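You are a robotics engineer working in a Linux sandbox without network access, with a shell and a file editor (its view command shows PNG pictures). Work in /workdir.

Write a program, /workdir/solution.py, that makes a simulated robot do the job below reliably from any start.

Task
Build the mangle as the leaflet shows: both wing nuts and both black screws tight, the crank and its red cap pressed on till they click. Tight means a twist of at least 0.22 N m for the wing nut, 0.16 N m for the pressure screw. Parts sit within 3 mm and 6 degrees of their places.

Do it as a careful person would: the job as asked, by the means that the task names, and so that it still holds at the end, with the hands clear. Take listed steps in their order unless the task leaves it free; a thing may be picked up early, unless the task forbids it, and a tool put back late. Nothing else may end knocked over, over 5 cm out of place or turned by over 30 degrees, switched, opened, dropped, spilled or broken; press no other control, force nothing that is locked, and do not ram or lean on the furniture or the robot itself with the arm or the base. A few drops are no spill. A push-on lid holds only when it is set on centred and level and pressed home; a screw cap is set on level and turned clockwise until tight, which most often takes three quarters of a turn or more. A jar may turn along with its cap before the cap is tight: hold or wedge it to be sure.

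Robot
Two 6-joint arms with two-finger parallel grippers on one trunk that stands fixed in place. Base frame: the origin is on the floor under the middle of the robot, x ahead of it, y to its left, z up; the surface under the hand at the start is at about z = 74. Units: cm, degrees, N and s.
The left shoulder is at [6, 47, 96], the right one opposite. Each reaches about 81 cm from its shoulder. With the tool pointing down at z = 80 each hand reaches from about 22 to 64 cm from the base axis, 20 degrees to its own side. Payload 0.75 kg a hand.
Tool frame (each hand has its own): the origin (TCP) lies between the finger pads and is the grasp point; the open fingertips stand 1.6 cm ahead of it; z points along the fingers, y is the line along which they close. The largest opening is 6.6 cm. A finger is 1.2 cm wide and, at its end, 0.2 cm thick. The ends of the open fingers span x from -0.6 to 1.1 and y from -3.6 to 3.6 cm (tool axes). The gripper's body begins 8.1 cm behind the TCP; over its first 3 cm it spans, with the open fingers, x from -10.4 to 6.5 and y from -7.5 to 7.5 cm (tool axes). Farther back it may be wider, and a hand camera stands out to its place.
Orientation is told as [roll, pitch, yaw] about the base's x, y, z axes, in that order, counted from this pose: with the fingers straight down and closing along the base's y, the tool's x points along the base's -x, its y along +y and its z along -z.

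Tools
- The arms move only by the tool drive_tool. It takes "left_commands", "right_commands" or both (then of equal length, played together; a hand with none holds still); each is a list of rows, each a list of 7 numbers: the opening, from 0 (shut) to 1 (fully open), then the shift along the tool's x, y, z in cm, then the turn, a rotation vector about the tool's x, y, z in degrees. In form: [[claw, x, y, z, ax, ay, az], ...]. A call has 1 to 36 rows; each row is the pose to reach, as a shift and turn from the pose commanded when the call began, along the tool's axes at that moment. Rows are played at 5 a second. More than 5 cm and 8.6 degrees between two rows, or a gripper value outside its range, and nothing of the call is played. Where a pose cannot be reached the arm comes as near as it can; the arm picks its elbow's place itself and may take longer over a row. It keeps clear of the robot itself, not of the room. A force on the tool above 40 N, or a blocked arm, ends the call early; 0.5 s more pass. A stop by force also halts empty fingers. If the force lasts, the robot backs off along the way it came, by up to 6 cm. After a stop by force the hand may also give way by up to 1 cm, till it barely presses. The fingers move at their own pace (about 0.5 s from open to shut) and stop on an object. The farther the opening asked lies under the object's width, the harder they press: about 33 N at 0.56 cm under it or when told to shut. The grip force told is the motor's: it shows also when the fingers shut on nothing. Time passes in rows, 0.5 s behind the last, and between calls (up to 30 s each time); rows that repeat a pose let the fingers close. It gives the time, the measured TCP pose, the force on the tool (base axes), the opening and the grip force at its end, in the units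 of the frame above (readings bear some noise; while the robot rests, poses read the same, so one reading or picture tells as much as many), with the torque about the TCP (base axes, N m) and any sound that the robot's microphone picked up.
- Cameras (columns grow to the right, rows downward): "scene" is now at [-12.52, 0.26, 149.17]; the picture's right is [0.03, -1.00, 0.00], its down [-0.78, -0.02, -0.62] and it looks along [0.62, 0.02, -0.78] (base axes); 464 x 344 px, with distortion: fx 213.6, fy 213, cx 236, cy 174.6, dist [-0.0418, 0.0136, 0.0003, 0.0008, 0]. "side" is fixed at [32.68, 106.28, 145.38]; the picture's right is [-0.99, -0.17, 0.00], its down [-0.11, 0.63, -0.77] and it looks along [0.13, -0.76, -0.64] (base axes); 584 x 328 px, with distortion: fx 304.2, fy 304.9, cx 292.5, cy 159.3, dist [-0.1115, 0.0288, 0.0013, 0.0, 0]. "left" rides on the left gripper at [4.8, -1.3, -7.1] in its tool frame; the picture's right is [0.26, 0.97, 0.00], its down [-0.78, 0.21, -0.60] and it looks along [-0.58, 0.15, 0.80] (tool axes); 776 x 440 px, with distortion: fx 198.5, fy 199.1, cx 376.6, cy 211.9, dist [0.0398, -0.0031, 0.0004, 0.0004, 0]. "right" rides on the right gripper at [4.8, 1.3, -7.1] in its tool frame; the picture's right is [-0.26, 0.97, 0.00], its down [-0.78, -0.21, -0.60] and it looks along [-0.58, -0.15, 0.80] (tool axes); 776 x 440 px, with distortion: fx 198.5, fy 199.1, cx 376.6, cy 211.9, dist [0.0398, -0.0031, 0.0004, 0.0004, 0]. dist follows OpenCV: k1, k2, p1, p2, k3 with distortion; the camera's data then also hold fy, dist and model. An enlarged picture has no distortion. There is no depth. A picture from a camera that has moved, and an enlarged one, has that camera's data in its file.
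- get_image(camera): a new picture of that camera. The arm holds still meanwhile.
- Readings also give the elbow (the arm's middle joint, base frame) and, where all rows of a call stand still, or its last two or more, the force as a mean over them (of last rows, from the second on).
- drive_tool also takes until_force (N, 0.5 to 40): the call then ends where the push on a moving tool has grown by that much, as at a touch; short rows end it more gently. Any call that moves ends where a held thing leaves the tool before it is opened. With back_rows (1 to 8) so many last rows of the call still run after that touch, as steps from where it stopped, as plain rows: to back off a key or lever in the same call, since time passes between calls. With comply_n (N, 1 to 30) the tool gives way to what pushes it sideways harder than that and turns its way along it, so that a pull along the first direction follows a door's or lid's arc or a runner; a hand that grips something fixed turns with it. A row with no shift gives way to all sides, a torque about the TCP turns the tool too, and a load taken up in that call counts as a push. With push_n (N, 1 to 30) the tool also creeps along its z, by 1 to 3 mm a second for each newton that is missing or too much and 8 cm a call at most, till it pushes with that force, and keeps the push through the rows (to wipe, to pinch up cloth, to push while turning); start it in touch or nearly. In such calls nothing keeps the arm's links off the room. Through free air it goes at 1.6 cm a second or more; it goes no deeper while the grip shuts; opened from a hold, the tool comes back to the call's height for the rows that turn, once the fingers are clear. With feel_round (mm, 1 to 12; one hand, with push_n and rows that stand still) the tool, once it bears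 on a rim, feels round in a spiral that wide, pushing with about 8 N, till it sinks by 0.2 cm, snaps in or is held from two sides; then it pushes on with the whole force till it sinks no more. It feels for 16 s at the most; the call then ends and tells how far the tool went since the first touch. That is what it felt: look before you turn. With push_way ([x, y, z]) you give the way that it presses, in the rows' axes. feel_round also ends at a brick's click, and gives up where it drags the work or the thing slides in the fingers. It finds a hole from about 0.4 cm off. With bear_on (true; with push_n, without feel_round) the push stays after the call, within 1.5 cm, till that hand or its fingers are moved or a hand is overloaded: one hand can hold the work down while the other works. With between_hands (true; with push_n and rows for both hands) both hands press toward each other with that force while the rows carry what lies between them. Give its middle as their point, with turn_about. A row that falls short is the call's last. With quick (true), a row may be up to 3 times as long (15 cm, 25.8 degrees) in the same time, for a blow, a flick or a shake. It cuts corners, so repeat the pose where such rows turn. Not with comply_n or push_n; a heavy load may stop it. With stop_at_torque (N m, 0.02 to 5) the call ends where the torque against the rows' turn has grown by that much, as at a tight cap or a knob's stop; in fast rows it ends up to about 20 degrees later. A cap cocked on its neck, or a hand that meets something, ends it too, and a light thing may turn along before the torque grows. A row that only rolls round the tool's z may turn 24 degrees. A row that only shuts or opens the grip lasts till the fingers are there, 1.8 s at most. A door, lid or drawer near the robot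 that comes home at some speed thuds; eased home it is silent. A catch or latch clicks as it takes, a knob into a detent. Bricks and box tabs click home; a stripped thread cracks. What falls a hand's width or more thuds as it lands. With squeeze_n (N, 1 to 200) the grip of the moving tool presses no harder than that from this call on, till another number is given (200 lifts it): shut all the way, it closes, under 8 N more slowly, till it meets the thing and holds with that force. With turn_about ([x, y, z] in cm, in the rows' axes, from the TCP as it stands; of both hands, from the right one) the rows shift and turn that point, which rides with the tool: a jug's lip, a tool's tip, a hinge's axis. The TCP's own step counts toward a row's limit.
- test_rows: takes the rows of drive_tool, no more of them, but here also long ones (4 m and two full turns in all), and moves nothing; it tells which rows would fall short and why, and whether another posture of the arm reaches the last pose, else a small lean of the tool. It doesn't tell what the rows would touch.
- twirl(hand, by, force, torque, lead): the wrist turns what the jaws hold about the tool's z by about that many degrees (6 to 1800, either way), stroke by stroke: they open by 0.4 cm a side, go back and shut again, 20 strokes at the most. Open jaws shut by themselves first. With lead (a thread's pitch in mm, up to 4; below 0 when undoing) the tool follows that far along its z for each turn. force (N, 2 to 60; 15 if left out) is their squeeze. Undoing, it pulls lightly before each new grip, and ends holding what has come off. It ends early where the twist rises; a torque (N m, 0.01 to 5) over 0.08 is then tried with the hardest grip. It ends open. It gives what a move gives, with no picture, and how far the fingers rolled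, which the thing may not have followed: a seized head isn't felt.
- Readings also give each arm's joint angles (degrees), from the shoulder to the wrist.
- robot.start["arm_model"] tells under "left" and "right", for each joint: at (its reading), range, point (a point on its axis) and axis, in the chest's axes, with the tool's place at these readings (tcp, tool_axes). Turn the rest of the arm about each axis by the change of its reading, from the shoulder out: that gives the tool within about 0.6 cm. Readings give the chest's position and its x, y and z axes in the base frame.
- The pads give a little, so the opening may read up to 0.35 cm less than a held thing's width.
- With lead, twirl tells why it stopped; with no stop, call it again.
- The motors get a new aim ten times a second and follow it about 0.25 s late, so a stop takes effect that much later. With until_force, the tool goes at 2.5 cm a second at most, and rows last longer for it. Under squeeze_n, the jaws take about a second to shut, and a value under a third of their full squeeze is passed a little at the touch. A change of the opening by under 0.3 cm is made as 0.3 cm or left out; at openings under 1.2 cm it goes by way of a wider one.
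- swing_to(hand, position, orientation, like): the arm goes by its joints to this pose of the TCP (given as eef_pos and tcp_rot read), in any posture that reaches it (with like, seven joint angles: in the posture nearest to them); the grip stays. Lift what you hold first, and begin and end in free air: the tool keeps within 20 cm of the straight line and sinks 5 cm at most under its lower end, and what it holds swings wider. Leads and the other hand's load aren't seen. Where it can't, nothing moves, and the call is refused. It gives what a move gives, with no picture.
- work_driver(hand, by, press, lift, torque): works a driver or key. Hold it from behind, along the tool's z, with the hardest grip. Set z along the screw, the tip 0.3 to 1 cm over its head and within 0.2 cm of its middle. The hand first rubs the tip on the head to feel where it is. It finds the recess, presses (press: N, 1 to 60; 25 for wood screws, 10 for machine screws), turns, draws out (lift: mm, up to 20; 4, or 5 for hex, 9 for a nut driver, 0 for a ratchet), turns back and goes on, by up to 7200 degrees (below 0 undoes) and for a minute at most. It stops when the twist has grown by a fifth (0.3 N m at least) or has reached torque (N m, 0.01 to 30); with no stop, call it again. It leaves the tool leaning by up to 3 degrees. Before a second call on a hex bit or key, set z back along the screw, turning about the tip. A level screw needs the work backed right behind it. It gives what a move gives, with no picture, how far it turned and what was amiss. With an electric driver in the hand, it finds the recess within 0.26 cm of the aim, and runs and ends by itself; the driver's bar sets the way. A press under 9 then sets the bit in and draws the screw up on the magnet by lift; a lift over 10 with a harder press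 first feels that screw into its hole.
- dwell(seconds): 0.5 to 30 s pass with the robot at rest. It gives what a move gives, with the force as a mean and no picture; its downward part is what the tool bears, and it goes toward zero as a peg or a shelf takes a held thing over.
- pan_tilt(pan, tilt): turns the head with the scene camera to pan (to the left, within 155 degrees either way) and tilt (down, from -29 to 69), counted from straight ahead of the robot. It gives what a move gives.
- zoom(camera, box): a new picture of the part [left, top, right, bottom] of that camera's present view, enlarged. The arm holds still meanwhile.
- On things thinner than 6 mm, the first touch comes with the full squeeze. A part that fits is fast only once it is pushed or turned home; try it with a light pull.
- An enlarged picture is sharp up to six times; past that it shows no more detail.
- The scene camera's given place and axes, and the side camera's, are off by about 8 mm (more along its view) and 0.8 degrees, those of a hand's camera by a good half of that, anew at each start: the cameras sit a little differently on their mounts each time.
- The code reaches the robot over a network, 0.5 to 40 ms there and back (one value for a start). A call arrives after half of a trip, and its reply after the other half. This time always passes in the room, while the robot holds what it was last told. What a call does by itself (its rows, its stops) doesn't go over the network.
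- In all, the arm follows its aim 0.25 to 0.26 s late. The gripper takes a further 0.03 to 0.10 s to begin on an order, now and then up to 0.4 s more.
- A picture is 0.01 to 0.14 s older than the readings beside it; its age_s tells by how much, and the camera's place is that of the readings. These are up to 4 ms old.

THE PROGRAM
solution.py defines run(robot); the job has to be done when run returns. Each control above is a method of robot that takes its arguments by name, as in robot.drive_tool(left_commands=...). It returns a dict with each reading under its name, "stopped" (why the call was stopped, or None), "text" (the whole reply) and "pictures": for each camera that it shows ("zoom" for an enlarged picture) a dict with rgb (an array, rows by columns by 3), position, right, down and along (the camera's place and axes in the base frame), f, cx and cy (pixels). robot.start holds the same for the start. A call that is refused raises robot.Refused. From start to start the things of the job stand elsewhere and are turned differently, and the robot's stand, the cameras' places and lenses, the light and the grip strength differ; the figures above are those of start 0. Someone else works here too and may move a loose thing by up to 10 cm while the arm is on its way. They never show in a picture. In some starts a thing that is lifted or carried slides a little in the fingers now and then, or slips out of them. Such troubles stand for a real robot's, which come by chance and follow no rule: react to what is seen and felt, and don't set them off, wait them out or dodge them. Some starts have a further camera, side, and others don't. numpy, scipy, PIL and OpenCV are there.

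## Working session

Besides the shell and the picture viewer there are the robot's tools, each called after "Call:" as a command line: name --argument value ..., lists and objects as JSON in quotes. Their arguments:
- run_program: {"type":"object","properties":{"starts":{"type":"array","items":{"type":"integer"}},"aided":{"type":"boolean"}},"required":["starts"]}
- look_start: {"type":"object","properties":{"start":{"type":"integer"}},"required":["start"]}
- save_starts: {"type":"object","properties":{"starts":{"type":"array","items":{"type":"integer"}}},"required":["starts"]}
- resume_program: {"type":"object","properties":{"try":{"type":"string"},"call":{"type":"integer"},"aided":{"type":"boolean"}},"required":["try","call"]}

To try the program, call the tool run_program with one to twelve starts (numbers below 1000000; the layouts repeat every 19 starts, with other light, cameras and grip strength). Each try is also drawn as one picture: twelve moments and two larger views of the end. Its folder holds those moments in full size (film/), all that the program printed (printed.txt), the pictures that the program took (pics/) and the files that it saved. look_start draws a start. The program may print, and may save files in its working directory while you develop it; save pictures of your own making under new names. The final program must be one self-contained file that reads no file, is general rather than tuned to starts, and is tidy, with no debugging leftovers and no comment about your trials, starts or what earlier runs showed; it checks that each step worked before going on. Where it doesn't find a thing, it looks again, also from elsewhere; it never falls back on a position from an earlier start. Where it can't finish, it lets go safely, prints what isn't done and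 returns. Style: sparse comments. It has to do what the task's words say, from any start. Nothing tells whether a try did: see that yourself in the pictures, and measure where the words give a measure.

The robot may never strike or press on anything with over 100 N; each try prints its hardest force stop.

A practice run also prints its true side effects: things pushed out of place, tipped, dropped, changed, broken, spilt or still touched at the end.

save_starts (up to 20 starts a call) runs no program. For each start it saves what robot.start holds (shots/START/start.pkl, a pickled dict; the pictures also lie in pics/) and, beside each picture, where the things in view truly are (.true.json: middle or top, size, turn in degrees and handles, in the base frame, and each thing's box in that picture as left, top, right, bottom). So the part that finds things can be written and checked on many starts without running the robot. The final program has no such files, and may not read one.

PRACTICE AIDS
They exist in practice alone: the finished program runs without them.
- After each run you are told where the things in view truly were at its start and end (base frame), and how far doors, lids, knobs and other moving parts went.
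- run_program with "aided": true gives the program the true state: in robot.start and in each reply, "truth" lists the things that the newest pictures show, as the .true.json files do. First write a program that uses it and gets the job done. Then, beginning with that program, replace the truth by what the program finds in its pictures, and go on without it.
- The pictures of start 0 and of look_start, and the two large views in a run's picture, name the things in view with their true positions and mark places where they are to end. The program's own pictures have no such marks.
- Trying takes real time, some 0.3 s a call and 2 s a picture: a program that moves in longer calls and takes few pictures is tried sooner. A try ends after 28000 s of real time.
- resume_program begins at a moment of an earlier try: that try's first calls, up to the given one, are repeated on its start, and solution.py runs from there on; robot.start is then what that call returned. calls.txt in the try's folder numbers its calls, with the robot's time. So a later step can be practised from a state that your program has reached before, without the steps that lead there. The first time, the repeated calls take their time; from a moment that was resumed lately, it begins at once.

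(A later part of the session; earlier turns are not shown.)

```bash
cd /workdir/dev; cat job.py
```

```text
from walk import *

# ---------------------------------------------------------------- putting a thing in

SIDES = (-1, 1)
PRESS_Z, RED_Z, SPRING_Z, BUTTON_Z, BAR_TOP, COLLAR_X = 10.4, 10.04, 12.24, 14.38, POST_TOP + BAR, 12.23
SCREW_LOOSE, SCREW_TIGHT, PITCH = 16.5, 16.0, 0.125

# stroke, opening between strokes, the twist that is tight, the turns till then, height of the fingertips
WINDINGS = {'wing nut': (180, 4.2, 0.22, 6.1, 0.5), 'screw': (240, 4.4, 0.16, 4.0, KNOB_Z + 0.1)}


@dataclass
class Seat:
    """Where a thing goes in the frame. Along the way out: where it can first catch, where it is clear of all, and
    how far it may fall. Across that way: the play to search in, and the points of the thing that have to be true.
    Where the thing would hide its seat, that is looked at from aside (toward the camera, back, up, and rolled)."""
    T: np.ndarray
    entry: float
    hover: float
    drop: float = 0.0
    play: tuple = (0.65, 0.65)
    points: tuple = ((0, 0, 0),)
    level: bool = False
    aside: tuple = None
    bite: float = 0.9


PAN_SEAT = Seat(shift(0, 0, FLOOR), 0.6, 3.0)


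class Fitter(Walker):
    def loose(self, name):
        """The nearest thing of a kind that is not yet built in."""
        things = [t for t in self.world.all(name) if not t.within(self.world.frame)]
        if not things:
            raise Trouble(f'no {name} to be found')
        return min(things, key=lambda t: np.linalg.norm(t.T[:3, 3] - self.left.chain.base))

    def axes(self, seat):
        """The two directions across a seat's way out, and that way itself, in the base frame."""
        return self.world.frame.T[:3, [1, 2, 0] if seat.level else [0, 1, 2]].T

    def hovering(self, goal, seat):
        (ahead, y, z, roll), R = seat.aside or (0, 0, 0, 0), self.world.frame.T[:3, :3]
        place = goal[:3, 3] + seat.hover * self.axes(seat)[2] + R @ (0, y, z)
        return pose(place, rot(roll * R[:, 0]) @ goal[:3, :3]) @ shift(ahead, 0, 0)

    def seatings(self, thing, seat):
        """The grasps with which a thing can be put in: value, grasp, the thing's turn on its seat, the height to let go at."""
        arm, frame, out = self.fitter(thing), self.world.frame, self.axes(seat)[2]
        cloud = self.world.cloud([thing])
        found, known = [], {}
        for G in grasps(thing.name):
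            period, opening = thing.kind.period, min(span(thing.name, G) + 0.6, OPEN)
            spins = np.arange(0, 360, period) if period else np.array([0, 180]) - yaw_of(G[:, 1:])
            for spin in spins:
                goal = frame.T @ seat.T @ turn(0, 0, spin) @ G
                key = (np.round(goal, 2) + 0.0).tobytes()
                if key not in known:
                    known[key] = None
                    qs = [arm.solve(T, slack=0.5) for T in (goal, self.hovering(goal, seat))]
                    if all(q is not None and abs(q[4]) > 12 for q in qs):
                        rooms = ((h, arm.room(raised(goal, h, out), cloud, opening)) for h in np.arange(0, seat.drop + 0.01, 0.2))
                        known[key] = next(((-0.6 * h + 0.3 * min(r[0], 1.5) - (qs[0][5] / 140) ** 2, h) for h, r in rooms
                                           if r[0] > 0.4 and r[1] > 0.08), None)
                if known[key]:
                    found.append((known[key][0], G, spin, known[key][1]))
        return found

    def fetch(self, thing, seat, rehearse=False):
        """Takes a thing in a way that suits its seat; gives the seat for this grasp, or None if the grasp failed."""
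        arm, seatings = self.fitter(thing), self.seatings(thing, seat)
        if not seatings:
            raise Trouble(f'no way to put in the {thing.name}')
        best = max(s[0] for s in seatings)
        seatings = [s for s in seatings if s[0] > best - 2.0]
        takes = self.bring(thing, list({id(s[1]): s[1] for s in seatings}.values()))
        _, G, opening, spin, height = max(((value + s[0], G, opening, *s[2:]) for value, G, opening in takes
                                           for s in seatings if s[1] is G), key=lambda option: option[0])
        seat = replace(seat, T=seat.T @ turn(0, 0, spin), drop=height)
        self.log(f'fetch {thing.name} lean {angle(G[:3, 2], -EZ):.0f} height {height:.1f}')  #DBG
        if rehearse:
            self.use(arm)
            arm.travel(self.hovering(self.world.frame.T @ seat.T @ G, seat), 4.0)
            self.locate(arm)
        return seat if self.take(arm, thing, G, opening) else None

    def aim(self, thing, T):
        """The tool's pose that has a held thing at a place in the frame."""
        return self.world.frame.T @ T @ inv(thing.seat)

    def sight_in(self, arm, thing):
        """Finds the frame and the held thing in the hand's pictures."""
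        sight = self.recall(arm) if thing.name == 'pan' else self.locate(arm)
        self.holds(arm, thing, sight if thing.kind.size > 5 else None)

    def height(self, arm, goal, out=EZ):
        return (arm.T - goal)[:3, 3] @ out

    def work_in(self, arm, goal, seat):
        """Feeds a thing in by short steps, and rubs it round wherever it is held up. True once it is past its entry."""
        a, b, out = self.axes(seat)
        sizes, aim = [1.0, 1.3], seat.entry - 0.3
        for _ in range(12):
            arm.line(raised(goal, aim, out), 0.25, False)
            height = self.height(arm, goal, out)
            self.log(f'  feed {aim - seat.entry:.2f} {self.axes(seat) @ (arm.T - raised(goal, seat.entry, out))[:3, 3]} {gap(arm.T, goal)[1]:.1f} f {self.axes(seat) @ arm.force}')  #DBG
            if height >= seat.entry - seat.bite and height > aim + (0.17 if arm.force @ out > 4 else 0.33):
                if not sizes:
                    return False
                size = sizes.pop(0)
                arm.rub(raised(goal, aim, out), size * seat.play[0] * a, size * seat.play[1] * b)
                height = self.height(arm, goal, out)
                self.log(f'  rubbed {self.axes(seat) @ (arm.T - raised(goal, seat.entry, out))[:3, 3]} {gap(arm.T, goal)[1]:.1f} f {self.axes(seat) @ arm.force}')  #DBG
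            if height < seat.entry - seat.bite:
                return True
            aim = min(height, seat.entry + 0.1) - 0.4
        return False

    def find_shaft(self, arm):
        """Where the end of the drive roller's shaft is across the frame."""
        frame, roller, end = self.world.frame, self.world.all('drive roller')[0], (15.0, 0, 0)
        sight = arm.look(apply(roller.T, end), 2.0)
        fit = self.world.track(sight, roller, spread(0.1, 0.15, 0.15, 0.02, 0.02, 0.02), 0.25)
        found = apply(inv(frame.T) @ sight.camera @ fit.T, end)
        self.log(f'shaft {fit.score:.2f} n {fit.count} {found}', sight, [roller], fit)  #DBG
        return found[1:] if fit.score > 0.3 else (0, DRIVE_Z)

    def suits(self, arm, thing, seat):
        """Whether a thing can be put in as it now sits in the hand."""
        if (gap(inv(thing.seat), thing.grasp) < np.array([0.5, 7])).all():
            return True
        goal, out = self.aim(thing, seat.T), self.axes(seat)[2]
        room = arm.room(raised(goal, seat.drop, out), self.world.cloud([thing]), min(arm.opening + 0.6, OPEN))
        return room[0] > 0.3 and room[1] > 0.03 and all(arm.solve(raised(goal, h, out), slack=0.4) is not None for h in (0, seat.hover))

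    def thread(self, arm, thing, seat):
        """Brings a held thing to its seat, lines it up and works it in past its entry; gives the tool's goal or None."""
        out = self.axes(seat)[2]
        arm.travel(self.hovering(self.aim(thing, seat.T), seat))
        self.sight_in(arm, thing)
        if seat.level:
            seat.T[1:3, 3] = self.find_shaft(arm)
        for attempt, hop in enumerate((0, 0.2, -0.2, 0.4, -0.4)):
            if not self.suits(arm, thing, seat):
                return None
            if seat.aside and not attempt:
                arm.line(raised(self.aim(thing, seat.T), seat.entry + 2.2, out))
            arm.line(raised(self.aim(thing, seat.T), seat.entry + 0.7, out), 1.0)
            (self.holds if seat.aside else self.sight_in)(arm, thing)
            goal = self.aim(thing, seat.T)
            goal = raised(goal, hop, np.cross(goal[:3, 1], out))
            arm.settle(raised(goal, seat.entry + 0.3, out), 0.07, apply(thing.seat, seat.points), 4, out)
            self.log(f'  settle {arm.misses}')  #DBG
            self.truth(arm, thing)  #DBG
            if self.work_in(arm, goal, seat):
                self.truth(arm, thing)  #DBG
                return goal
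        arm.line(raised(goal, seat.entry + 1.5, out))
        return None

    def lower(self, arm, goal, end, out=EZ):
        """Moves the tool in to a distance from a goal, in stages, as long as nothing holds it up."""
        start = self.height(arm, goal, out)
        for height in np.linspace(start, end, math.ceil(max(start - end, 0) / 1.5) + 1)[1:]:
            arm.line(raised(goal, height, out), 0.4, False)
            self.log(f'  lower {height:.2f} {self.world.frame.T[:3, :3].T @ (arm.T - raised(goal, height, out))[:3, 3]} f {arm.force}')  #DBG
            if self.height(arm, goal, out) > height + 0.6:
                break

    def release(self, arm, thing, T, lift=None):
        """Lets go of a thing that belongs at T in the frame, and draws the hand up or back."""
        arm.relax()
        arm.grip(min(span(thing.name, inv(thing.seat)) + 0.7, OPEN))
        thing.attach(self.world.frame, T)
        arm.line(backed(arm.T, 4) if lift is None else self.above(arm, arm.T, lift))

    def seated(self, arm, thing, seat, turns=(0,), within=0.65):
        """Checks in pictures that a thing sits at its seat; where it does not, finds how it lies."""
        T, out = thing.seat, EX if seat.level else EZ
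        period = thing.kind.period if len(turns) > 1 else 0
        perches = [pose(h * out) @ T for h in np.linspace(0, seat.entry, 2 + int(seat.entry / 1.5))]
        for guesses in ([T @ turn(0, 0, a) for a in turns[1:]], [P @ turn(0, 0, a) for P in perches for a in turns]):
            score = self.inspect(arm, thing, guesses)
            found = thing.seat @ turn(0, 0, yaw_of(inv(thing.seat) @ T) if period or not thing.kind.period else 0)
            off = np.abs(apply(found, thing.shape.vertices) - apply(T, thing.shape.vertices)).max()
            self.truth(arm, thing)  #DBG
            self.stack(arm)  #DBG
            self.log(f'seated {thing.name} {score:.2f} off {off:.2f}')  #DBG
            if score > (0.3 if len(guesses) >= len(turns) else 0.38) and off < within:
                thing.seat = pose(T[:3, 3], thing.seat[:3, :3]) if period else T
                return True
            if len(guesses) < len(turns):
                thing.seat = T
        if score > 0.3 or self.recover(thing):
            return False
        print(f'The {thing.name} is hard to see at its seat, and lies nowhere else.')
        thing.attach(self.world.frame, T)
        return True

    def fit(self, name, seat, finish, adjust=None):
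        """Takes a thing of a kind, works it into its seat and finishes there; begins anew where a step fails."""
        thing, plan = self.loose(name), None
        arm = self.fitter(thing)

        def action():
            nonlocal plan
            if plan is None or not thing.carried_by(arm):
                plan = self.fetch(thing, seat, seat.aside and name != 'cap')
                if plan is None:
                    return False
                plan = adjust(thing, plan) if adjust else plan
            goal = None
            try:
                goal = self.thread(arm, thing, plan)
            except Barred:
                pass
            except Lost as lost:
                if lost.args or gap(arm.trail @ thing.seat, self.world.frame.T @ plan.T)[0] > plan.entry + 1.5:
                    raise
                self.release(arm, thing, plan.T)
                return self.seated(arm, thing, plan) and finish == self.let_down
            if goal is None:
                self.put_back(arm, thing)
                return False
            return finish(arm, thing, plan, goal)
        self.persist(thing, action, 'put in')

    def let_down(self, arm, thing, seat, goal):
        self.lower(arm, goal, seat.drop or -0.1)
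        if self.height(arm, goal) > seat.drop + 0.8:
            arm.line(raised(goal, seat.hover))
            return False
        self.release(arm, thing, seat.T, max(seat.hover - seat.drop - 2, 3))
        if seat.aside:
            arm.line(self.hovering(goal, replace(seat, hover=seat.hover + 2)))
        return self.seated(arm, thing, seat)

    def press(self, arm, goal, out, most):
        """Pushes toward a goal, harder and harder, till it clicks."""
        with suppress(Bump):
            for force in range(6, most + 1, 3):
                if arm.clicks or self.height(arm, goal, out) < -0.7:
                    break
                arm.push(raised(goal, self.height(arm, goal, out) - 0.1, out), -out, force)
                self.log(f'  push {force} {self.world.frame.T[:3, :3].T @ (arm.T - goal)[:3, 3]} {gap(arm.T, goal)[1]:.1f} f {self.world.frame.T[:3, :3].T @ arm.force}')  #DBG
        arm.push(arm.T, -out, 0)

    def press_home(self, arm, thing, seat, goal):
        """Presses a thing on the shaft; where the pads would slip first, the fingertips press on its face."""
        out, arm.clicks = self.axes(seat)[2], 0
        face, narrow = (HUB, 1.7) if thing.name == 'crank' else (thing.kind.high[2], 0.0)
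        tips = raised(goal, face - apply(inv(thing.seat), FINGERS[0].vertices)[:, 2].min(), out)
        self.lower(arm, goal, 0.3, out)
        self.press(arm, goal, out, 18)
        self.release(arm, thing, seat.T)
        for _ in range(4):
            if not arm.clicks:
                arm.grip(narrow)
                arm.line(raised(tips, 1.2, out))
                arm.settle(raised(tips, 0.8, out), 0.1, tries=3, up=out)
                self.lower(arm, tips, 0.1, out)
                self.press(arm, tips, out, 39)
                arm.line(backed(arm.T, 3))
            if arm.clicks:
                return True
            if not self.seated(arm, thing, seat) and not thing.within(self.world.frame):
                return False
        raise Trouble(f'the {thing.name} does not click')

    def wind(self, thing, pads):
        """Turns a held nut or screw stroke by stroke; gives the turns made, and whether it has come tight."""
        arm, (stroke, wide, tight, expected, _), idle, turned = self.left, WINDINGS[thing.name], [], 0.0
        start = arm.chain.sign * arm.q[5]

        def done():
            return arm.chain.sign * arm.q[5] - start

        while turned < 360 * (expected + 2):
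            if arm.roll(stroke - done(), stop_at_torque=0.45 * tight)['stopped']:
                arm.grip(0, 40)
                for _ in range(12):
                    arm.send([arm.command @ turn(0, 0, 2.5)] * 2)
                    self.log(f'  step {done():.1f} {arm.moment[2] - np.median(idle or [0.08]):.2f} f {arm.force} o {arm.opening}')  #DBG
< truncated lines 286-334 >
...   arm.grip(wide)
            thing.seat = flat(*foot, yaw_of(inv(frame.T) @ arm.T) - before + 30 * (thing.name != 'screw'))
            arm.line(self.above(arm, arm.T, 4.0))
            self.stack(arm)  #DBG
            return tight and (abs(total - expected) < 1 or self.seated(arm, thing, Seat(thing.seat, 0.7, 4.0), (0, -20, 20), 0.4))
        self.persist(thing, action, 'tighten')

    def rolled(self, T, angle):
        """A pose turned about the tool's axis so that the left arm's last joint is at an angle."""
        arm = self.left
        P = next(P for P in (T, T @ turn(0, 0, 90)) if arm.solve(P) is not None)
        return P @ turn(0, 0, angle - arm.chain.sign * arm.solve(P)[5])

    def stack(self, arm):  #DBG
        if 'truth' in arm.reply:  #DBG
            import harness  #DBG
            self.log('stack ' + harness.report(arm.reply['truth']))  #DBG

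    def truth(self, arm, thing):  #DBG
        items = arm.reply.get('truth', [])  #DBG
        if items:  #DBG
            mid = apply(thing.T, (thing.kind.low + thing.kind.high) / 2) + (self.world.frame.T[:3, 3] * (-1, -1, 0))  #DBG
            frame = [x['centre'] for x in items if 'frame' in x['name']]  #DBG
            for x in items:  #DBG
                off = np.array(x['centre']) - np.array(frame[0]) * (1, 1, 0) - mid if frame else np.ones(3) * 9  #DBG
                if np.linalg.norm(off) < 1.5 and abs(max(x['size']) - max(thing.kind.high - thing.kind.low)) < 0.4:  #DBG
                    self.log(f'     truth {x["name"]} off {self.world.frame.T[:3, :3].T @ off} yaw {x["yaw"]} tilt {x["tilt"]}')  #DBG


# ---------------------------------------------------------------- the leaflet's steps

class Job(Fitter):
    def prepare(self):
        frame, bar, pan = self.world.frame, self.loose('top bar'), self.loose('pan')
        ahead = state_of(frame.T) - (max(frame.T[0, 3] - 35, 0), 0, 0)
        self.park(bar, ahead)
        if not self.seatings(pan, PAN_SEAT):
            self.bring(pan, grasps('pan'))
            self.park(pan, ahead)
            self.walk_frame()

    def put_pan(self):
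        """The pan goes in by one corner first, which finds the corner of the rim."""
        arm, frame, pan, plan = self.left, self.world.frame, self.loose('pan'), None

        def action():
            nonlocal plan
            if plan is None or not pan.carried_by(arm):
                plan = self.fetch(pan, PAN_SEAT, rehearse=True)
                if plan is None:
                    return False
            arm.travel(self.aim(pan, shift(0, -14, 3) @ plan.T))
            self.sight_in(arm, pan)
            k = np.sign((plan.T @ inv(pan.seat))[0, 2])
            corner = shift(k * 8.5, -5, FLOOR)

            def at(inward, height, tilt):
                lean = corner @ turn(4.5 * tilt, 3.2 * k * tilt, 0) @ inv(corner)
                return self.aim(pan, shift(-k * inward, inward, height) @ lean @ plan.T)
            arm.trace([shift(*-y * frame.T[:3, 1]) @ at(0.45, 1.8, 1) for y in np.linspace(13, 0, 7)])
            self.sight_in(arm, pan)
            arm.settle(at(0.45, 0.9, 1), 0.15, tries=2)
            for step in ((0.45, 0.0, 1), (-0.5, 0.0, 1), (-0.5, -0.1, 0)):
                arm.trace([blend(arm.T, at(*step), s) for s in (0.25, 0.5, 0.75, 1)], False)
                self.log(f'  pan {step} {frame.T[:3, :3].T @ (arm.T - at(0, 0, step[2]))[:3, 3]} f {arm.force}')  #DBG
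            self.release(arm, pan, plan.T, 4.0)
            done = self.seated(arm, pan, plan)
            arm.line(shift(*-12 * frame.T[:3, 1]) @ arm.T)
            return done
        self.persist(pan, action, 'put in')

    def put_pair(self, name, z, *args, **options):
        for k in SIDES:
            self.fit(name, Seat(shift(k * WALL_X, 0, z), *args, **options), self.let_down)

    def put_brass(self):
        self.put_pair('brass bearing', SLOT_FOOT, POST_TOP - SLOT_FOOT, 16.0, 6.0, (0.65, 0.2))

    def put_rollers(self):
        def finish(arm, roller, seat, goal):
            """The drive roller is left at the stop against which the crank will press it."""
            self.lower(arm, goal, 0.1)
            goal = pose(-0.3 * self.axes(seat)[0]) @ goal
            arm.line(raised(goal, 0.1), 0.15, False)
            return self.let_down(arm, roller, replace(seat, T=shift(-0.3, 0, 0) @ seat.T), goal)
        self.fit('drive roller', Seat(shift(0.07, 0, DRIVE_Z), 1.3, 15.5, play=(0.65, 0.1)), finish)
        self.fit('blue roller', Seat(shift(0, 0, PRESS_Z), 2.5, 11.5, play=(0.3, 0.5)), self.let_down)

    def put_red(self):
        self.put_pair('red bearing', RED_Z, POST_TOP - RED_Z, 10.6, 2.4, (0.65, 0.2))

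    def put_springs(self):
        self.put_pair('spring', SPRING_Z, 1.2, 8.4, 0.6, (0.45, 0.45), bite=0.55)

    def put_buttons(self):
        self.put_pair('button', BUTTON_Z, 0.72, 6.3, 0.4, (0.45, 0.45), bite=0.4)

    def put_bar(self):
        frame, studs = self.world.frame, [(k * WALL_X, k * STUD_Y, 0) for k in SIDES]
        self.fit('top bar', Seat(shift(0, 0, POST_TOP), STUD_TOP - POST_TOP, 6.0, points=studs, aside=(7, -6.5, 0, 0)), self.let_down)
        frame.shape, frame.merged = TOPPED_FRAME, self.world.all('top bar')

    def put_nuts(self):
        frame = self.world.frame

        def adjust(nut, seat):
            yaw = yaw_of(inv(frame.T) @ self.rolled(self.aim(nut, seat.T), -90) @ nut.seat)
            return replace(seat, T=flat(*seat.T[:3, 3], yaw))

        def finish(arm, nut, seat, goal):
            arm.line(raised(goal, 0.45), 0.25, False)
            self.tighten(nut, seat.T[:3, 3])
            return True
        for k in SIDES:
            self.fit('wing nut', Seat(shift(k * WALL_X, k * STUD_Y, BAR_TOP), STUD_TOP - BAR_TOP, 5.0, play=(0.45, 0.45), bite=0.7), finish, adjust)

    def plan_carry(self, screw, holes):
        """The arm, the grasp and the seat for standing a screw in the first of some holes that can be reached."""
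        frame, cloud = self.world.frame, self.world.cloud([screw])
        every = [(value, arm, G, opening) for arm in (self.left, self.right) for lean in LEANS + (54, 62)
                 for value, G, opening in self.options(arm, screw, shifting_grasps('screw', screw.T, lean))
                 if arm.solve(raised(screw.T @ G, 4), slack=0.8) is not None]
        for hole in holes:
            found = []
            for value, arm, G, opening in every:
                for spin in range(0, 360, 20):
                    T = hole @ turn(0, 0, spin)
                    there = self.rate(arm, frame.T @ T @ G, cloud, opening, hover=4.0)
                    if there is not None and arm.solve(raised(frame.T @ T @ G, 4.5), slack=1) is not None:
                        found.append((value + there + (arm is self.left), arm, G, opening, T))
            if found:
                return max(found, key=lambda f: f[0])[1:]
        raise Trouble('no way to bring the screw to the bar')

    def stand_screw(self, screw, holes):
        """Leaves a screw standing in the first of some holes; it goes by way of another if no arm reaches that far."""
        arm, T = None, None

        def action():
            nonlocal arm, T
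            if arm is None or not screw.carried_by(arm):
                arm, G, opening, T = self.plan_carry(screw, holes)
                self.log(f'carry by {arm.side} lean {angle(G[:3, 2], -EZ):.0f} to {T[:3, 3]}')  #DBG
                if not self.take(arm, screw, G, opening):
                    return False
            seat = Seat(T, BAR_TOP - SCREW_LOOSE, 4.2, play=(0.45, 0.45), bite=0.7)
            goal = self.thread(arm, screw, seat)
            if goal is None:
                if not self.suits(arm, screw, seat):
                    self.put_back(arm, screw)
                return False
            self.lower(arm, goal, -0.1)
            self.release(arm, screw, T, 3.0)
            return self.seated(arm, screw, seat, (0, -20, 20)) and gap(T, holes[0])[0] < 1
        self.persist(screw, action, 'put in')

    def put_screws(self):
        holes = [shift(k * WALL_X, 0, SCREW_LOOSE) for k in SIDES]
        for n in range(2):
            screw = self.loose('screw')
            self.stand_screw(screw, holes[n:])
            self.tighten(screw, np.r_[screw.seat[:2, 3], SCREW_TIGHT])

    def put_boards(self):
        """A board is set on its pins with the tongue raised, so that the hand keeps clear of the rollers and the bar."""
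        for k in (1, -1):
            T, holes = flat(0, k * BRACKET_PIN_Y, BRACKET_TOP, 90 + 90 * k), [(j * WALL_X, 0, 0) for j in SIDES]

            def finish(arm, board, seat, goal):
                self.holds(arm, board)  #DBG
                self.release(arm, board, T)
                arm.line(self.hovering(goal, replace(seat, hover=7.0)))
                return self.seated(arm, board, seat)
            self.fit('board', Seat(T @ shift(0, 0, 0.7) @ turn(16, 0, 0), 0.85, 4.0, 0.4, (0.9, 0.45), holes, aside=(0, 3.2 * k, 0.5, 14 * (k > 0)), bite=0.55), finish)

    def put_crank(self):
        self.fit('crank', Seat(shift(COLLAR_X, 0, DRIVE_Z) @ turn(0, 90, 0), 3.1, 6.5, play=(0.5, 0.6), level=True, aside=(0, 2, 1.5, 0)), self.press_home)

    def put_cap(self):
        T = shift(COLLAR_X + HUB, 0, DRIVE_Z) @ turn(0, 90, 0) @ turn(0, 0, 90)
        self.fit('cap', Seat(T, 1.45, 5.0, play=(0.5, 0.6), level=True, aside=(0, 0, 2.5, 0), bite=0.7), self.press_home)

    def button_offset(self, k):
        """How far a button is off the middle between its posts, as seen from the side."""
        arm, frame = self.left if k < 0 else self.right, self.world.frame
        button = max(self.world.all('button'), key=lambda b: k * b.seat[0, 3])
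        button.seat, at = shift(k * WALL_X, 0, BUTTON_Z - 0.1), apply(frame.T, (k * WALL_X, 0, 14))
        self.face(arm, at, 15, 60, bearing=yaw_of(frame.T) + 90 * (k + 1))
        self.locate(arm)
        sight = arm.look(at, 3.5)
        fit = self.world.track(sight, button, spread(0.1, 0.3, 0.06, 3, 1.5, 0.1), 0.45)
        offset = apply(inv(frame.T) @ sight.camera @ fit.T, (0, 0, 0.75))[1]
        self.log(f'button {k} {fit.score:.2f} n {fit.count} {offset:.2f} {rotvec(inv(frame.T) @ sight.camera @ fit.T)}', sight, [button], fit)  #DBG
        self.stack(arm)  #DBG
        return offset

    def cage_roller(self, y):
        """Closes the fingers lightly round the blue roller, astride the bar, with their middle at a place across the frame."""
        arm, frame, cage = self.left, self.world.frame, grasp(0, y, PRESS_Z + 0.55, 0, 4)
        self.use(arm)
        arm.travel(raised(frame.T @ cage, 9.5), 5.0)
        self.locate(arm)
        goal = frame.T @ cage
        arm.line(raised(goal, 1.0))
        for _ in range(5):
            arm.line(goal)
            arm.send([arm.command])
            if (np.abs((inv(goal) @ arm.T)[:3, 3]) < (0.4, 0.04, 0.25)).all():
                break
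        arm.grip(0, 4)
        self.log(f'caged {y:.2f} {_} {rotvec(arm.T @ inv(goal))[2]:.1f} {frame.T[:3, :3].T @ (arm.T - goal)[:3, 3]} o {arm.opening} {arm.reply["left_finger_force"]}')  #DBG
        arm.grip(5.0)
        arm.line(raised(goal, 9.5))

    def level_bearing(self, k):
        """Presses two fingertips on the ledge that a red bearing makes outside its wall."""
        frame, opening = self.world.frame, 3.2
        cloud = self.world.cloud([t for t in self.world.things if t.name in IN_SLOTS])
        presses = [upright(k * (WALL_X + 0.7), 0, SPRING_Z + 0.2, 90 + 90 * k, lean) @ shift(0.15, 0, -TIP) for lean in (30, 38, 46)]
        ways = [(self.rate(arm, backed(frame.T @ P, 2), cloud, opening), arm, P) for arm in (self.left, self.right) for P in presses]
        ways = [way for way in ways if way[0] is not None]
        if not ways:
            raise Barred
        _, arm, P = max(ways, key=lambda way: way[0])
        self.use(arm)
        arm.travel(backed(frame.T @ P, 7), 4.6)
        self.locate(arm)
        goal, arm.claw = frame.T @ P, opening / OPEN
        arm.line(backed(raised(goal, 0.6), 1.5))
        arm.settle(backed(raised(goal, 0.6), 0.5), 0.1, tries=3)
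        arm.line(raised(goal, 0.6), 0.25, False)
        arm.line(raised(goal, -0.1), 0.25, False)
        for force in (3, 7):
            arm.push(raised(goal, self.height(arm, goal) - 0.05), -EZ, force)
            self.log(f'caged {k} {arm.side} {force} {frame.T[:3, :3].T @ (arm.T - goal)[:3, 3]} f {arm.force}')  #DBG
        arm.line(backed(raised(goal, 0.6), 1.0), 0.5, False)
        arm.line(backed(goal, 7))

    def right_springs(self):
        """The blue roller tends to lie off the crest of the other, and so to lever its springs against the posts."""
        aim, pressed = 0.0, False
        for attempt in range(14):
            offsets = np.array([self.button_offset(k) for k in SIDES])
            worst = np.abs(offsets).argmax()
            side = np.sign(offsets[worst])
            if abs(offsets[worst]) < (0.21 if attempt < 8 else 0.26):
                return
            pressed = side * offsets[1 - worst] < (-0.15 if pressed else 0.2)
            try:
                if pressed:
                    self.level_bearing(SIDES[worst])
                else:
                    aim = side * (min(side * aim + 0.07, 0.4) if side * aim > 0 else 0.15)
                    self.cage_roller(aim)
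            except (Bump, Barred):
                self.back_off()
        raise Trouble('the springs still lean')

    def withdraw(self):
        """Sets down what a hand still holds, and takes the hands out of the way."""
        for arm in sorted((self.left, self.right), key=lambda a: a is not self.busy):
            with suppress(Exception):
                for thing in [t for t in self.world.things if t.host is arm]:
                    self.put_back(arm, thing)
            with suppress(Exception):
                if arm.reply[arm.side + '_finger_force'] > 3:
                    arm.grip(arm.opening + 1.0)
                    arm.line(backed(arm.T, 3))
            with suppress(Exception):
                self.stand_aside(arm)


STEPS = (('survey', 'finding the parts'), ('prepare', 'making room'), ('put_pan', 'drip pan'),
         ('walk_frame', 'bringing the frame within reach'), ('put_brass', 'brass bearings'), ('put_rollers', 'rollers'),
         ('put_red', 'red bearings'), ('put_springs', 'springs'), ('put_buttons', 'buttons'), ('put_bar', 'top bar'),
         ('put_nuts', 'wing nuts'), ('put_screws', 'pressure screws'), ('put_boards', 'feed boards'),
         ('put_crank', 'crank'), ('put_cap', 'red cap'), ('right_springs', 'setting the springs upright'))


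def run(robot):
    job = Job(robot)
    for n, (step, _) in enumerate(STEPS):
        try:
            getattr(job, step)()
        except Exception as trouble:
            print(f'Stopped ({trouble!r}). Not done: ' + ', '.join(what for _, what in STEPS[n:]) + '.')
            break
    else:
        print('The mangle is built.')
    job.withdraw()
```

```bash
cd /workdir/dev; sed -n 284,336p job.py
```

```text
                    arm.send([arm.command @ turn(0, 0, 2.5)] * 2)
                    self.log(f'  step {done():.1f} {arm.moment[2] - np.median(idle or [0.08]):.2f} f {arm.force} o {arm.opening}')  #DBG
                    if arm.moment[2] - np.median(idle or [0.08]) > 1.4 * tight:
                        return (turned + done()) / 360, True
                if done() < stroke - 20:
                    continue
            else:
                idle = (idle + [arm.moment[2]])[:5]
            self.log(f'  stroke {turned + done():.0f} m {arm.moment[2]} f {arm.force} o {arm.opening} {arm.T[:3, 3] - pads(turned / 360)}')  #DBG
            back = stroke * round(done() / stroke)
            turned, start = turned + done(), start + done() - back
            if abs(arm.force[2]) > 4:
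                arm.relax()
            arm.grip(wide)
            arm.roll(-back)
            goal = pose(pads(turned / 360), arm.T[:3, :3])
            if arm.miss(goal, [(0, 0, 0)]) > 0.2:
                arm.settle(goal, 0.15, tries=2)
            arm.grip(0, 15)
        return turned / 360, False

    def tighten(self, thing, foot):
        """Winds a nut or a screw down to a place. Unless it comes tight after the due turns, a picture has to show it there."""
        arm, frame, total = self.left, self.world.frame, 0.0
        stroke, wide, _, expected, tip = WINDINGS[thing.name]

        def pads(turns):
            return apply(frame.T, foot + (0, 0, tip + TIP + PITCH * max(expected - total - turns, 0) * (thing.name == 'screw')))

        def action():
            nonlocal total
            if not thing.within(frame) and not thing.carried_by(arm):
                raise Trouble(f'the {thing.name} has come off')
            if not thing.carried_by(arm):
                self.use(arm)
                T = self.rolled(pose(pads(0), DOWN), -stroke / 2)
                T = turn(0, 0, -wrap(yaw_of(T[:, 1:]) - yaw_of(thing.T[:, 1:]), thing.kind.period) * (thing.name != 'screw')) @ T
                arm.travel(backed(pose(pads(0), T[:3, :3]), 5), wide + 0.2)
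                self.locate(arm)
                T = pose(pads(0), T[:3, :3])
                arm.line(backed(T, 1.5))
                arm.settle(T, 0.1, tries=3)
                arm.grip(0, 15)
                arm.line(raised(arm.T, -0.2))
            thing.attach(frame, flat(*foot, yaw_of(inv(frame.T) @ thing.T)))
            before = yaw_of(inv(thing.T) @ arm.T)
            turns, tight = self.wind(thing, pads)
            total += turns
            self.log(f'turns {turns:.2f} {tight}')  #DBG
            arm.relax()
            arm.grip(wide)
            thing.seat = flat(*foot, yaw_of(inv(frame.T) @ arm.T) - before + 30 * (thing.name != 'screw'))
            arm.line(self.above(arm, arm.T, 4.0))
```

```bash
cd /workdir/dev; cat world.py
```

```text
from shapes import *

# ---------------------------------------------------------------- what is where

DECK = np.array([(17.6, y, z) for y in range(-68, 69) for z in (78, 81, 83.8)]
                + [(6 + r * math.cos(a), k * 47 + r * math.sin(a), z) for k in (1, -1) for a in np.arange(-1.6, 1.7, 0.1)
                   for r, z in ((14.5, 78), (13, 83.8), (11, 87), (8, 91), (7, 95))])
SLOP = np.diag([0.05, 0.05, 0.05, 0.1, 0.1, 0.1]) ** 2
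LARGE = [['frame'], ['top bar'], ['blue roller'], ['pan'], ['drive roller']]
SMALL = [['board'], ['block'], ['crank'], ['red bearing'], ['cap'], ['brass bearing'], ['button'], ['spring', 'wing nut']]


class Trouble(Exception):
    pass


class Lost(Exception):
    """A thing has left the hand, or is not where it was."""


class Bump(Exception):
    """An arm has been stopped on its way."""


class Barred(Trouble):
    """An arm cannot get where it is to go."""


class Mark:
    """A place on the table where a thing has lain still."""

    def __init__(self, T):
        self.T = T


class Thing:
    """A thing lies at a mark, sits at a place in another thing, or is in a hand."""

    def __init__(self, name, T):
        self.name, self.kind = name, KINDS[name]
        self.shape, self.merged = self.kind.shape, []
        self.source = self.grasp = None
        self.lay(T)

    def lay(self, T):
        self.mark, self.host, self.seat = Mark(T), None, None

    def attach(self, host, seat):
        self.mark, self.host, self.seat = None, host, seat

    @property
    def T(self):
        return self.mark.T if self.host is None else self.host.T @ self.seat

    def within(self, other):
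        return self is other or isinstance(self.host, Thing) and self.host.within(other)

    def carried_by(self, arm):
        return self.host is arm is not None or isinstance(self.host, Thing) and self.host.carried_by(arm)


class Head:
    """The scene camera, with the error of its mount."""
    sigmas, fix = np.array([0.8, 0.8, 1.2, 0.8, 0.8, 0.8]), np.eye(4)

    def __init__(self):
        self.errors, self.doubt = np.zeros(6), np.diag(self.sigmas ** 2)

    def forward(self, told):
        return told @ twist(self.errors)

    def rates(self, told):
        return np.eye(6)


class Sight:
    """A picture, the rig that bore the camera, and the camera's pose on that rig."""

    def __init__(self, view, rig, q, lens, screens=()):
        self.view, self.rig, self.q, self.lens, self.screens = view, rig, q, lens, list(screens)

    @property
    def camera(self):
        return self.rig.fix @ self.rig.forward(self.q) @ self.lens


def levelled(T, like):
    """A pose put at the height and the tilt of another."""
    return pose((*T[:2, 3], like[2, 3]), swivel(T[:3, :3] @ like[2, :3], EZ) @ T[:3, :3])


def grounded(T, eye, like):
    """A pose moved along the line of sight to the height of another, and levelled."""
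    return levelled(pose(eye + (T[:3, 3] - eye) * (like[2, 3] - eye[2]) / (T[2, 3] - eye[2]), T[:3, :3]), like)


def stitch(whole, tiles, scale=8.0, low=(16, -58), high=(94, 104)):
    """Joins pictures taken from one point into one that looks straight down."""
    eye = whole.told[:3, 3]
    w, h = round((high[1] - low[1]) * scale), round((high[0] - low[0]) * scale)
    v, u = np.mgrid[:h, :w].reshape(2, -1)
    points = np.c_[high[0] - v / scale, high[1] - u / scale, np.full(w * h, TABLE)]
    total, weights, base = np.zeros((h, w, 3), np.float32), np.full((h, w, 1), 1e-9, np.float32), None
    for view in [whole] + tiles:
        uv = view.project(apply(inv(view.told), points)).reshape(h, w, 2).astype(np.float32)
        image = cv2.remap(view.rgb, uv, None, cv2.INTER_CUBIC).astype(np.float32)
        edge = np.minimum(uv, np.float32((view.w - 1, view.h - 1)) - uv).min(2)
        weight = ramp(edge, 2, 30)[..., None] ** 2
        if base is None:
            base, weight = image, weight * 1e-3
        else:
            fair = (edge > 8) & (base.min(2) > 70) & (np.maximum(base, image).max(2) < 240)
            if fair.sum() > 500:
                image *= np.median(base[fair] / (image[fair] + 0.5), axis=0)
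        total += weight * image
        weights += weight
    return dict(rgb=np.clip(total / weights, 0, 255).astype(np.uint8), f=scale * (eye[2] - TABLE), position=eye,
                cx=(high[1] - eye[1]) * scale + 0.5, cy=(high[0] - eye[0]) * scale + 0.5, right=-EY, down=-EX, along=-EZ)


def table_tint(view, camera):
    """The table's colour in a picture, or None if little of the table is in it."""
    uv = np.mgrid[0:view.w:4, 0:view.h:4].reshape(2, -1).T
    d = view.rays(uv) @ camera[:3, :3].T
    p = camera[:3, 3] + d * ((TABLE - camera[2, 3]) / d[:, 2:])
    uv = uv[(d[:, 2] < 0) & (p[:, 0] > 27) & (p[:, 0] < 62) & (p[:, 1] > -30) & (p[:, 1] < 70)]
    chroma, light = view.chroma[uv[:, 1], uv[:, 0]], view.light[uv[:, 1], uv[:, 0]]
    return np.median(chroma[light > np.median(light)], axis=0) if len(uv) > 300 else None


class World:
    def __init__(self):
        self.things, self.sightings = [], []
        self.head = Head()
        self.top, self.hidden, self.backdrop = None, np.array([[0, 0, 99.0]]), np.zeros((0, 3))

    def all(self, name):
        return [t for t in self.things if t.name == name]

    @property
    def frame(self):
        return self.all('frame')[0]

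    def parts_of(self, thing):
        return [t for t in self.things if t.within(thing)]

    def screens(self, sight, skip=()):
        """All that may stand between a camera and a thing, in the camera's frame."""
        back = inv(sight.camera)
        return sight.screens + [(t.shape, back @ t.T) for t in self.things if t not in skip]

    def outline_table(self, sight):
        """The table's edges are the first long straight lines outward from its middle."""
        view = sight.view
        edges = np.minimum(tinted_norm(cv2.morphologyEx(view.smooth, cv2.MORPH_GRADIENT, np.ones((5, 5)))), 30)

        def lines(out, distances, along, slope):
            out, side = rot((0, 0, slope)) @ out, rot((0, 0, slope + 90)) @ out
            p = distances[:, None, None] * out + along[:, None] * side + TABLE * EZ
            uv = view.project(apply(inv(sight.camera), p.reshape(-1, 3))).reshape(len(distances), -1, 2)
            return np.percentile(cv2.remap(edges, uv.astype(np.float32), None, cv2.INTER_LINEAR, borderValue=30), 15, axis=1)

        sides = ((-EX, np.arange(-33, -17, 0.2), np.arange(-65, 30.0)), (EY, np.arange(62, 106, 0.2), np.arange(-68, -30.0)),
                 (-EY, np.arange(25, 60, 0.2), np.arange(30, 68.0)))
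        slope = max(np.arange(-4, 4.1, 0.25), key=lambda slope: lines(*sides[0], slope).sum())
        self.top = np.array([(1, 0, -84)] + [(*(rot((0, 0, slope)) @ out)[:2], -distances[found.argmax() if found.any() else -1] - 0.2)
                                            for out, distances, along in sides
                                            for found in [lines(out, distances, along, slope) > 9]])

    def cloud(self, skip=(), arm=None):
        """Points on all things, but for some and for what an arm carries."""
        return np.vstack([apply(t.T, t.kind.cloud) for t in self.things if t not in skip and not t.carried_by(arm)]
                         + [self.backdrop, DECK])

    def inland(self, points):
        """How far points lie inside the table's edge, and outside the stretch that the leaflet hides."""
        points = np.atleast_2d(points)[:, :2]
        inside, outside = ((points @ planes[:, :2].T + planes[:, 2]).max(1) for planes in (self.top, self.hidden))
        return np.minimum(-inside, outside)

    def outline_leaflet(self, sight):
        """What stands pale and unknown behind the frame is the leaflet."""
        plan = Plan(sight.view, sight.camera, (52, 22), np.array([40, 82]), TABLE, 2, self.screens(sight))
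        pale = (plan.like('table') < 0.5) & (plan.like('cream') + plan.like('white') > 0.7)
        points = np.argwhere(cv2.morphologyEx(pale.astype(np.uint8), cv2.MORPH_OPEN, np.ones((3, 3))))[:, ::-1]
        points = points / plan.scale + plan.corner
        local = apply(inv(self.frame.T), np.c_[points, np.zeros(len(points))])
        points = points[(local[:, 1] > 9) & (np.abs(points[:, 1] - self.frame.T[1, 3] * points[:, 0] / self.frame.T[0, 3]) < 32)]
        if len(points) > 100:
            hull = ConvexHull(points)
            self.hidden = hull.equations - (0, 0, 1.0)
            columns = np.round(points[:, 1] / 1.5)
            self.backdrop = np.array([(points[columns == c, 0].min() + 0.5, 1.5 * c, TABLE + z)
                                      for c in np.unique(columns) for z in np.arange(0, 32, 1.5)])

    def leeway(self, sight, X, shift_sigma, yaw_sigma):
        """What is known beforehand of a thing that lies on the table at X in the camera's frame."""
        A = carry(inv(sight.lens @ X))
        J = sight.rig.rates(sight.q)
        up = carry(pose(R=(sight.camera @ X)[:3, :3].T))
        loose = up @ np.diag([shift_sigma, shift_sigma, 0.06, 0.2, 0.2, yaw_sigma]) ** 2 @ up.T
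        return np.linalg.inv(A @ (J @ sight.rig.doubt @ J.T + SLOP) @ A.T + loose)

    def polish(self, sight, kind, T, others, spread_cm=0.6):
        """Fits the edges of a thing that lies near T."""
        X = inv(sight.camera) @ T
        prior = self.leeway(sight, X, spread_cm, 6 if kind.period else 0.5)
        reach = int(np.clip(spread_cm * sight.view.f[0] / apply(X, kind.shape.middle)[2], 4, 24))
        return refine(sight.view, kind.shape, X, prior, others, (reach, max(3, reach // 2), 3))

    def track(self, sight, thing, prior, radius):
        """Fits a thing that is thought to be within radius (cm) of where it is believed to be."""
        X, view, others = inv(sight.camera) @ thing.T, sight.view, self.screens(sight, [thing, *thing.merged])
        pixels = radius * view.f[0] / max(np.linalg.norm(apply(X, thing.shape.middle)), 5)
        starts = [X] + ([T for _, T in slide(view, thing.shape, X, pixels, others, 3)] if pixels > 7 else [])
        reach = int(np.clip(pixels / 2, 6, 20))
        fits = [refine(view, thing.shape, T, prior, others, (reach, reach // 2 + 1, 3), X) for T in starts]
        return max(fits, key=lambda f: f.score * min(f.count, 0.7 * fits[0].count + 1))

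    def find(self, sight, kind, middle, half, skip=(), yaws=None, rest=None):
        """The likeliest thing of a kind in a stretch of table: its score and its fit."""
        others, rest = self.screens(sight, skip), kind.rests[0] if rest is None else rest
        shape, half = kind.shape, np.broadcast_to(half, 2).astype(float)
        period = kind.period if abs(rest[2, 2]) > 0.99 else 360
        step = 0 if not period else 30 if kind.size < 2.5 else 15 if kind.size < 6 else 8
        angles = [0] if not period else np.arange(0, period, step) if yaws is None else yaws
        centre = apply(rest, shape.middle)
        plan = Plan(sight.view, sight.camera, middle, half + 1.5 * kind.size + 3, centre[2], 8 if kind.size < 6 else 3, others)
        mass = cv2.GaussianBlur(plan.like(kind.colour) * plan.known, (0, 0), min(0.4 * kind.size, 2) * plan.scale)
        cells, found = np.ceil(half / 7).astype(int), []
        for cell in np.ndindex(*cells):
            at, reach = middle[:2] + half * ((2 * np.array(cell) + 1) / cells - 1), (half / cells).max()
            a, b = (np.maximum((at + k * reach - plan.corner) * plan.scale, 0).astype(int) for k in (-1, 1))
            if mass[a[1]:b[1] + 1, a[0]:b[0] + 1].max() > 0.1:
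                poses = [flat(*at, 0, yaw) @ shift(-centre[0], -centre[1], 0) @ rest for yaw in angles]
                tries = sorted((plan.match(shape, T, reach) for T in poses), key=lambda m: -m[0])
                found += [m for m in tries[:3] if self.inland(m[1][:3, 3])[0] > 0]
        best = (0.0, None)
        for _, T in sorted(found, key=lambda m: -m[0])[:5]:
            poses = [pose(T[:3, 3], rot((0, 0, a * step)) @ T[:3, :3]) for a in ((-0.33, 0, 0.33) if step else (0,))]
            fill, T = max((plan.match(shape, P, 0.3 * kind.size + 0.5) for P in poses), key=lambda m: m[0])
            fit = self.polish(sight, kind, T, others, 0.3 + 0.03 * kind.size)
            fit.fill, fit.rest = fill, rest
            score = math.sqrt(max(fill, 0) * fit.score)
            if score > best[0]:
                best = (score, fit)
        return best

    def touches(self, thing, T):
        return cKDTree(self.cloud(self.parts_of(thing))).query(apply(T, thing.kind.cloud))[0].min() < 0.9

    def search(self, sight, thing, middle, half):
        """Looks for a thing however it lies, on the table or on another, and takes the best match as its place; gives the score."""
        found = []
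        for lift, rest in product((0, 1.7), thing.kind.rests):
            score, fit = self.find(sight, thing.kind, middle, half, self.parts_of(thing), rest=shift(0, 0, lift) @ rest)
            T = grounded(sight.camera @ fit.T, sight.camera[:3, 3], fit.rest) if fit else None
            if score > 0.3 and (not lift or thing.name != 'frame' and self.touches(thing, T)):
                found.append((fit.fill * (fit.score - 0.2) * fit.count * (1 + 0.1 * (rest[2, 2] > 0.99) - 0.03 * lift), score, T))
        _, score, T = max(found, key=lambda f: f[0], default=(0, 0.0, thing.T))
        thing.lay(T @ turn(0, 0, 180) if thing.name == 'frame' and T[0, 1] < 0 else T)
        return score

    def find_perch(self, sight, thing):
        """Fits a thing that may lean on others in all its freedom."""
        kind, others = thing.kind, self.screens(sight, self.parts_of(thing))
        X, middle = inv(sight.camera) @ thing.T, shift(*kind.shape.middle)
        a, b = np.minimum(120 / (kind.high - kind.low)[1::-1], 20)
        fits = [refine(sight.view, kind.shape, X @ middle @ turn(*tilt, 0) @ inv(middle), spread(0.8, 0.8, 0.8, a, b, 5), others, (20, 10, 5, 3))
                for tilt in ((0, 0), (a, 0), (-a, 0), (0, b), (0, -b))]
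        fit = max(fits, key=lambda f: f.score)
        if fit.score > self.polish(sight, kind, thing.T, others).score + 0.08:
            thing.lay(sight.camera @ fit.T)

    def note(self, sight, thing, fit):
        """Records a sighting of a thing on the table, and betters the calibration with all sightings."""
        X = sight.lens @ fit.T
        A = carry(inv(X))
        ray = np.r_[inv(fit.T)[:3, 3], 0, 0, 0] * (0.002 + 0.015 / thing.kind.size)
        cover = np.linalg.inv(fit.info / 6 + np.eye(6) * 1e-3) + A @ SLOP @ A.T + np.outer(ray, ray)
        self.sightings.append((sight.rig, sight.q, X, A, np.linalg.inv(cover), thing.mark))

    def sighted(self, mark):
        return any(s[5] is mark for s in self.sightings)

    def calibrate(self, rounds=2):
        rigs, marks = ({id(s[k]): s[k] for s in self.sightings} for k in (0, 5))
        sizes = [len(r.sigmas) for r in rigs.values()] + [3] * len(marks)
        where = {key: np.arange(a, a + n) for key, a, n in zip([*rigs, *marks], np.cumsum([0] + sizes), sizes)}
        for _ in range(rounds):
            H, g = np.eye(sum(sizes)) * 1e-3, np.zeros(sum(sizes))
            for key, rig in rigs.items():
                H[where[key], where[key]] += 1 / rig.sigmas ** 2
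                g[where[key]] -= rig.errors / rig.sigmas ** 2
            for rig, q, X, A, W, mark in self.sightings:
                r = untwist(inv(mark.T) @ rig.forward(q) @ X)
                across = carry(pose(R=mark.T[:3, :3].T))[:, [0, 1, 5]]
                J, i = np.c_[A @ rig.rates(q), -across], np.r_[where[id(rig)], where[id(mark)]]
                JW = J.T @ W / math.sqrt(1 + r @ W @ r / 16)
                H[np.ix_(i, i)] += JW @ J
                g[i] -= JW @ r
            doubt = np.linalg.inv(H)
            x = doubt @ g
            for key, rig in rigs.items():
                rig.errors, rig.doubt = rig.errors + x[where[key]], doubt[np.ix_(where[key], where[key])]
            for key, mark in marks.items():
                dx, dy, yaw = x[where[key]]
                mark.T = pose(mark.T[:3, 3] + (dx, dy, 0), rot((0, 0, yaw)) @ mark.T[:3, :3])

    def take_stock(self, sight, groups=LARGE + SMALL, middle=np.array([48.0, 22.0]), half=(26, 72)):
        """Finds the things that are not yet known."""
        for group in groups:
            while True:
                names = [n for n in group if len(self.all(n)) < KINDS[n].count]
                tries = [(*self.find(sight, KINDS[n], middle, half), n) for n in names if n != 'drive roller']
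                for blue in self.all('blue roller') if names == ['drive roller'] else []:
                    yaws = yaw_of(blue.T) + np.array([0, 180])
                    tries = [(*self.find(sight, KINDS[names[0]], apply(blue.T, (0, k * 7.5, 0)), 2, yaws=yaws), names[0])
                             for k in (1, -1)]
                score, fit, name = max(tries, key=lambda t: t[0], default=(0, None, None))
                if score < 0.3:
                    break
                self.add(sight, name, fit)

    def add(self, sight, name, fit):
        T = grounded(sight.camera @ fit.T, sight.camera[:3, 3], fit.rest)
        if name == 'frame' and T[0, 1] < 0:
            T, fit.T, fit.info = T @ turn(0, 0, 180), fit.T @ turn(0, 0, 180), carry(turn(0, 0, 180)) @ fit.info @ carry(turn(0, 0, 180))
        thing = Thing(name, T)
        self.things.append(thing)
        self.note(sight, thing, fit)
        if name == 'block':
            for k in (1, -1):
                self.things.append(Thing('screw', T))
                self.things[-1].attach(thing, shift(k * SCREW_X, 0, SCREW_REST))
        if name == 'drive roller' and self.all('blue roller'):
            self.things.append(Thing('rack', levelled(pose((T + self.all('blue roller')[0].T)[:3, 3] / 2, T[:3, :3]), shift(0, 0, TABLE))))
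        return thing
```

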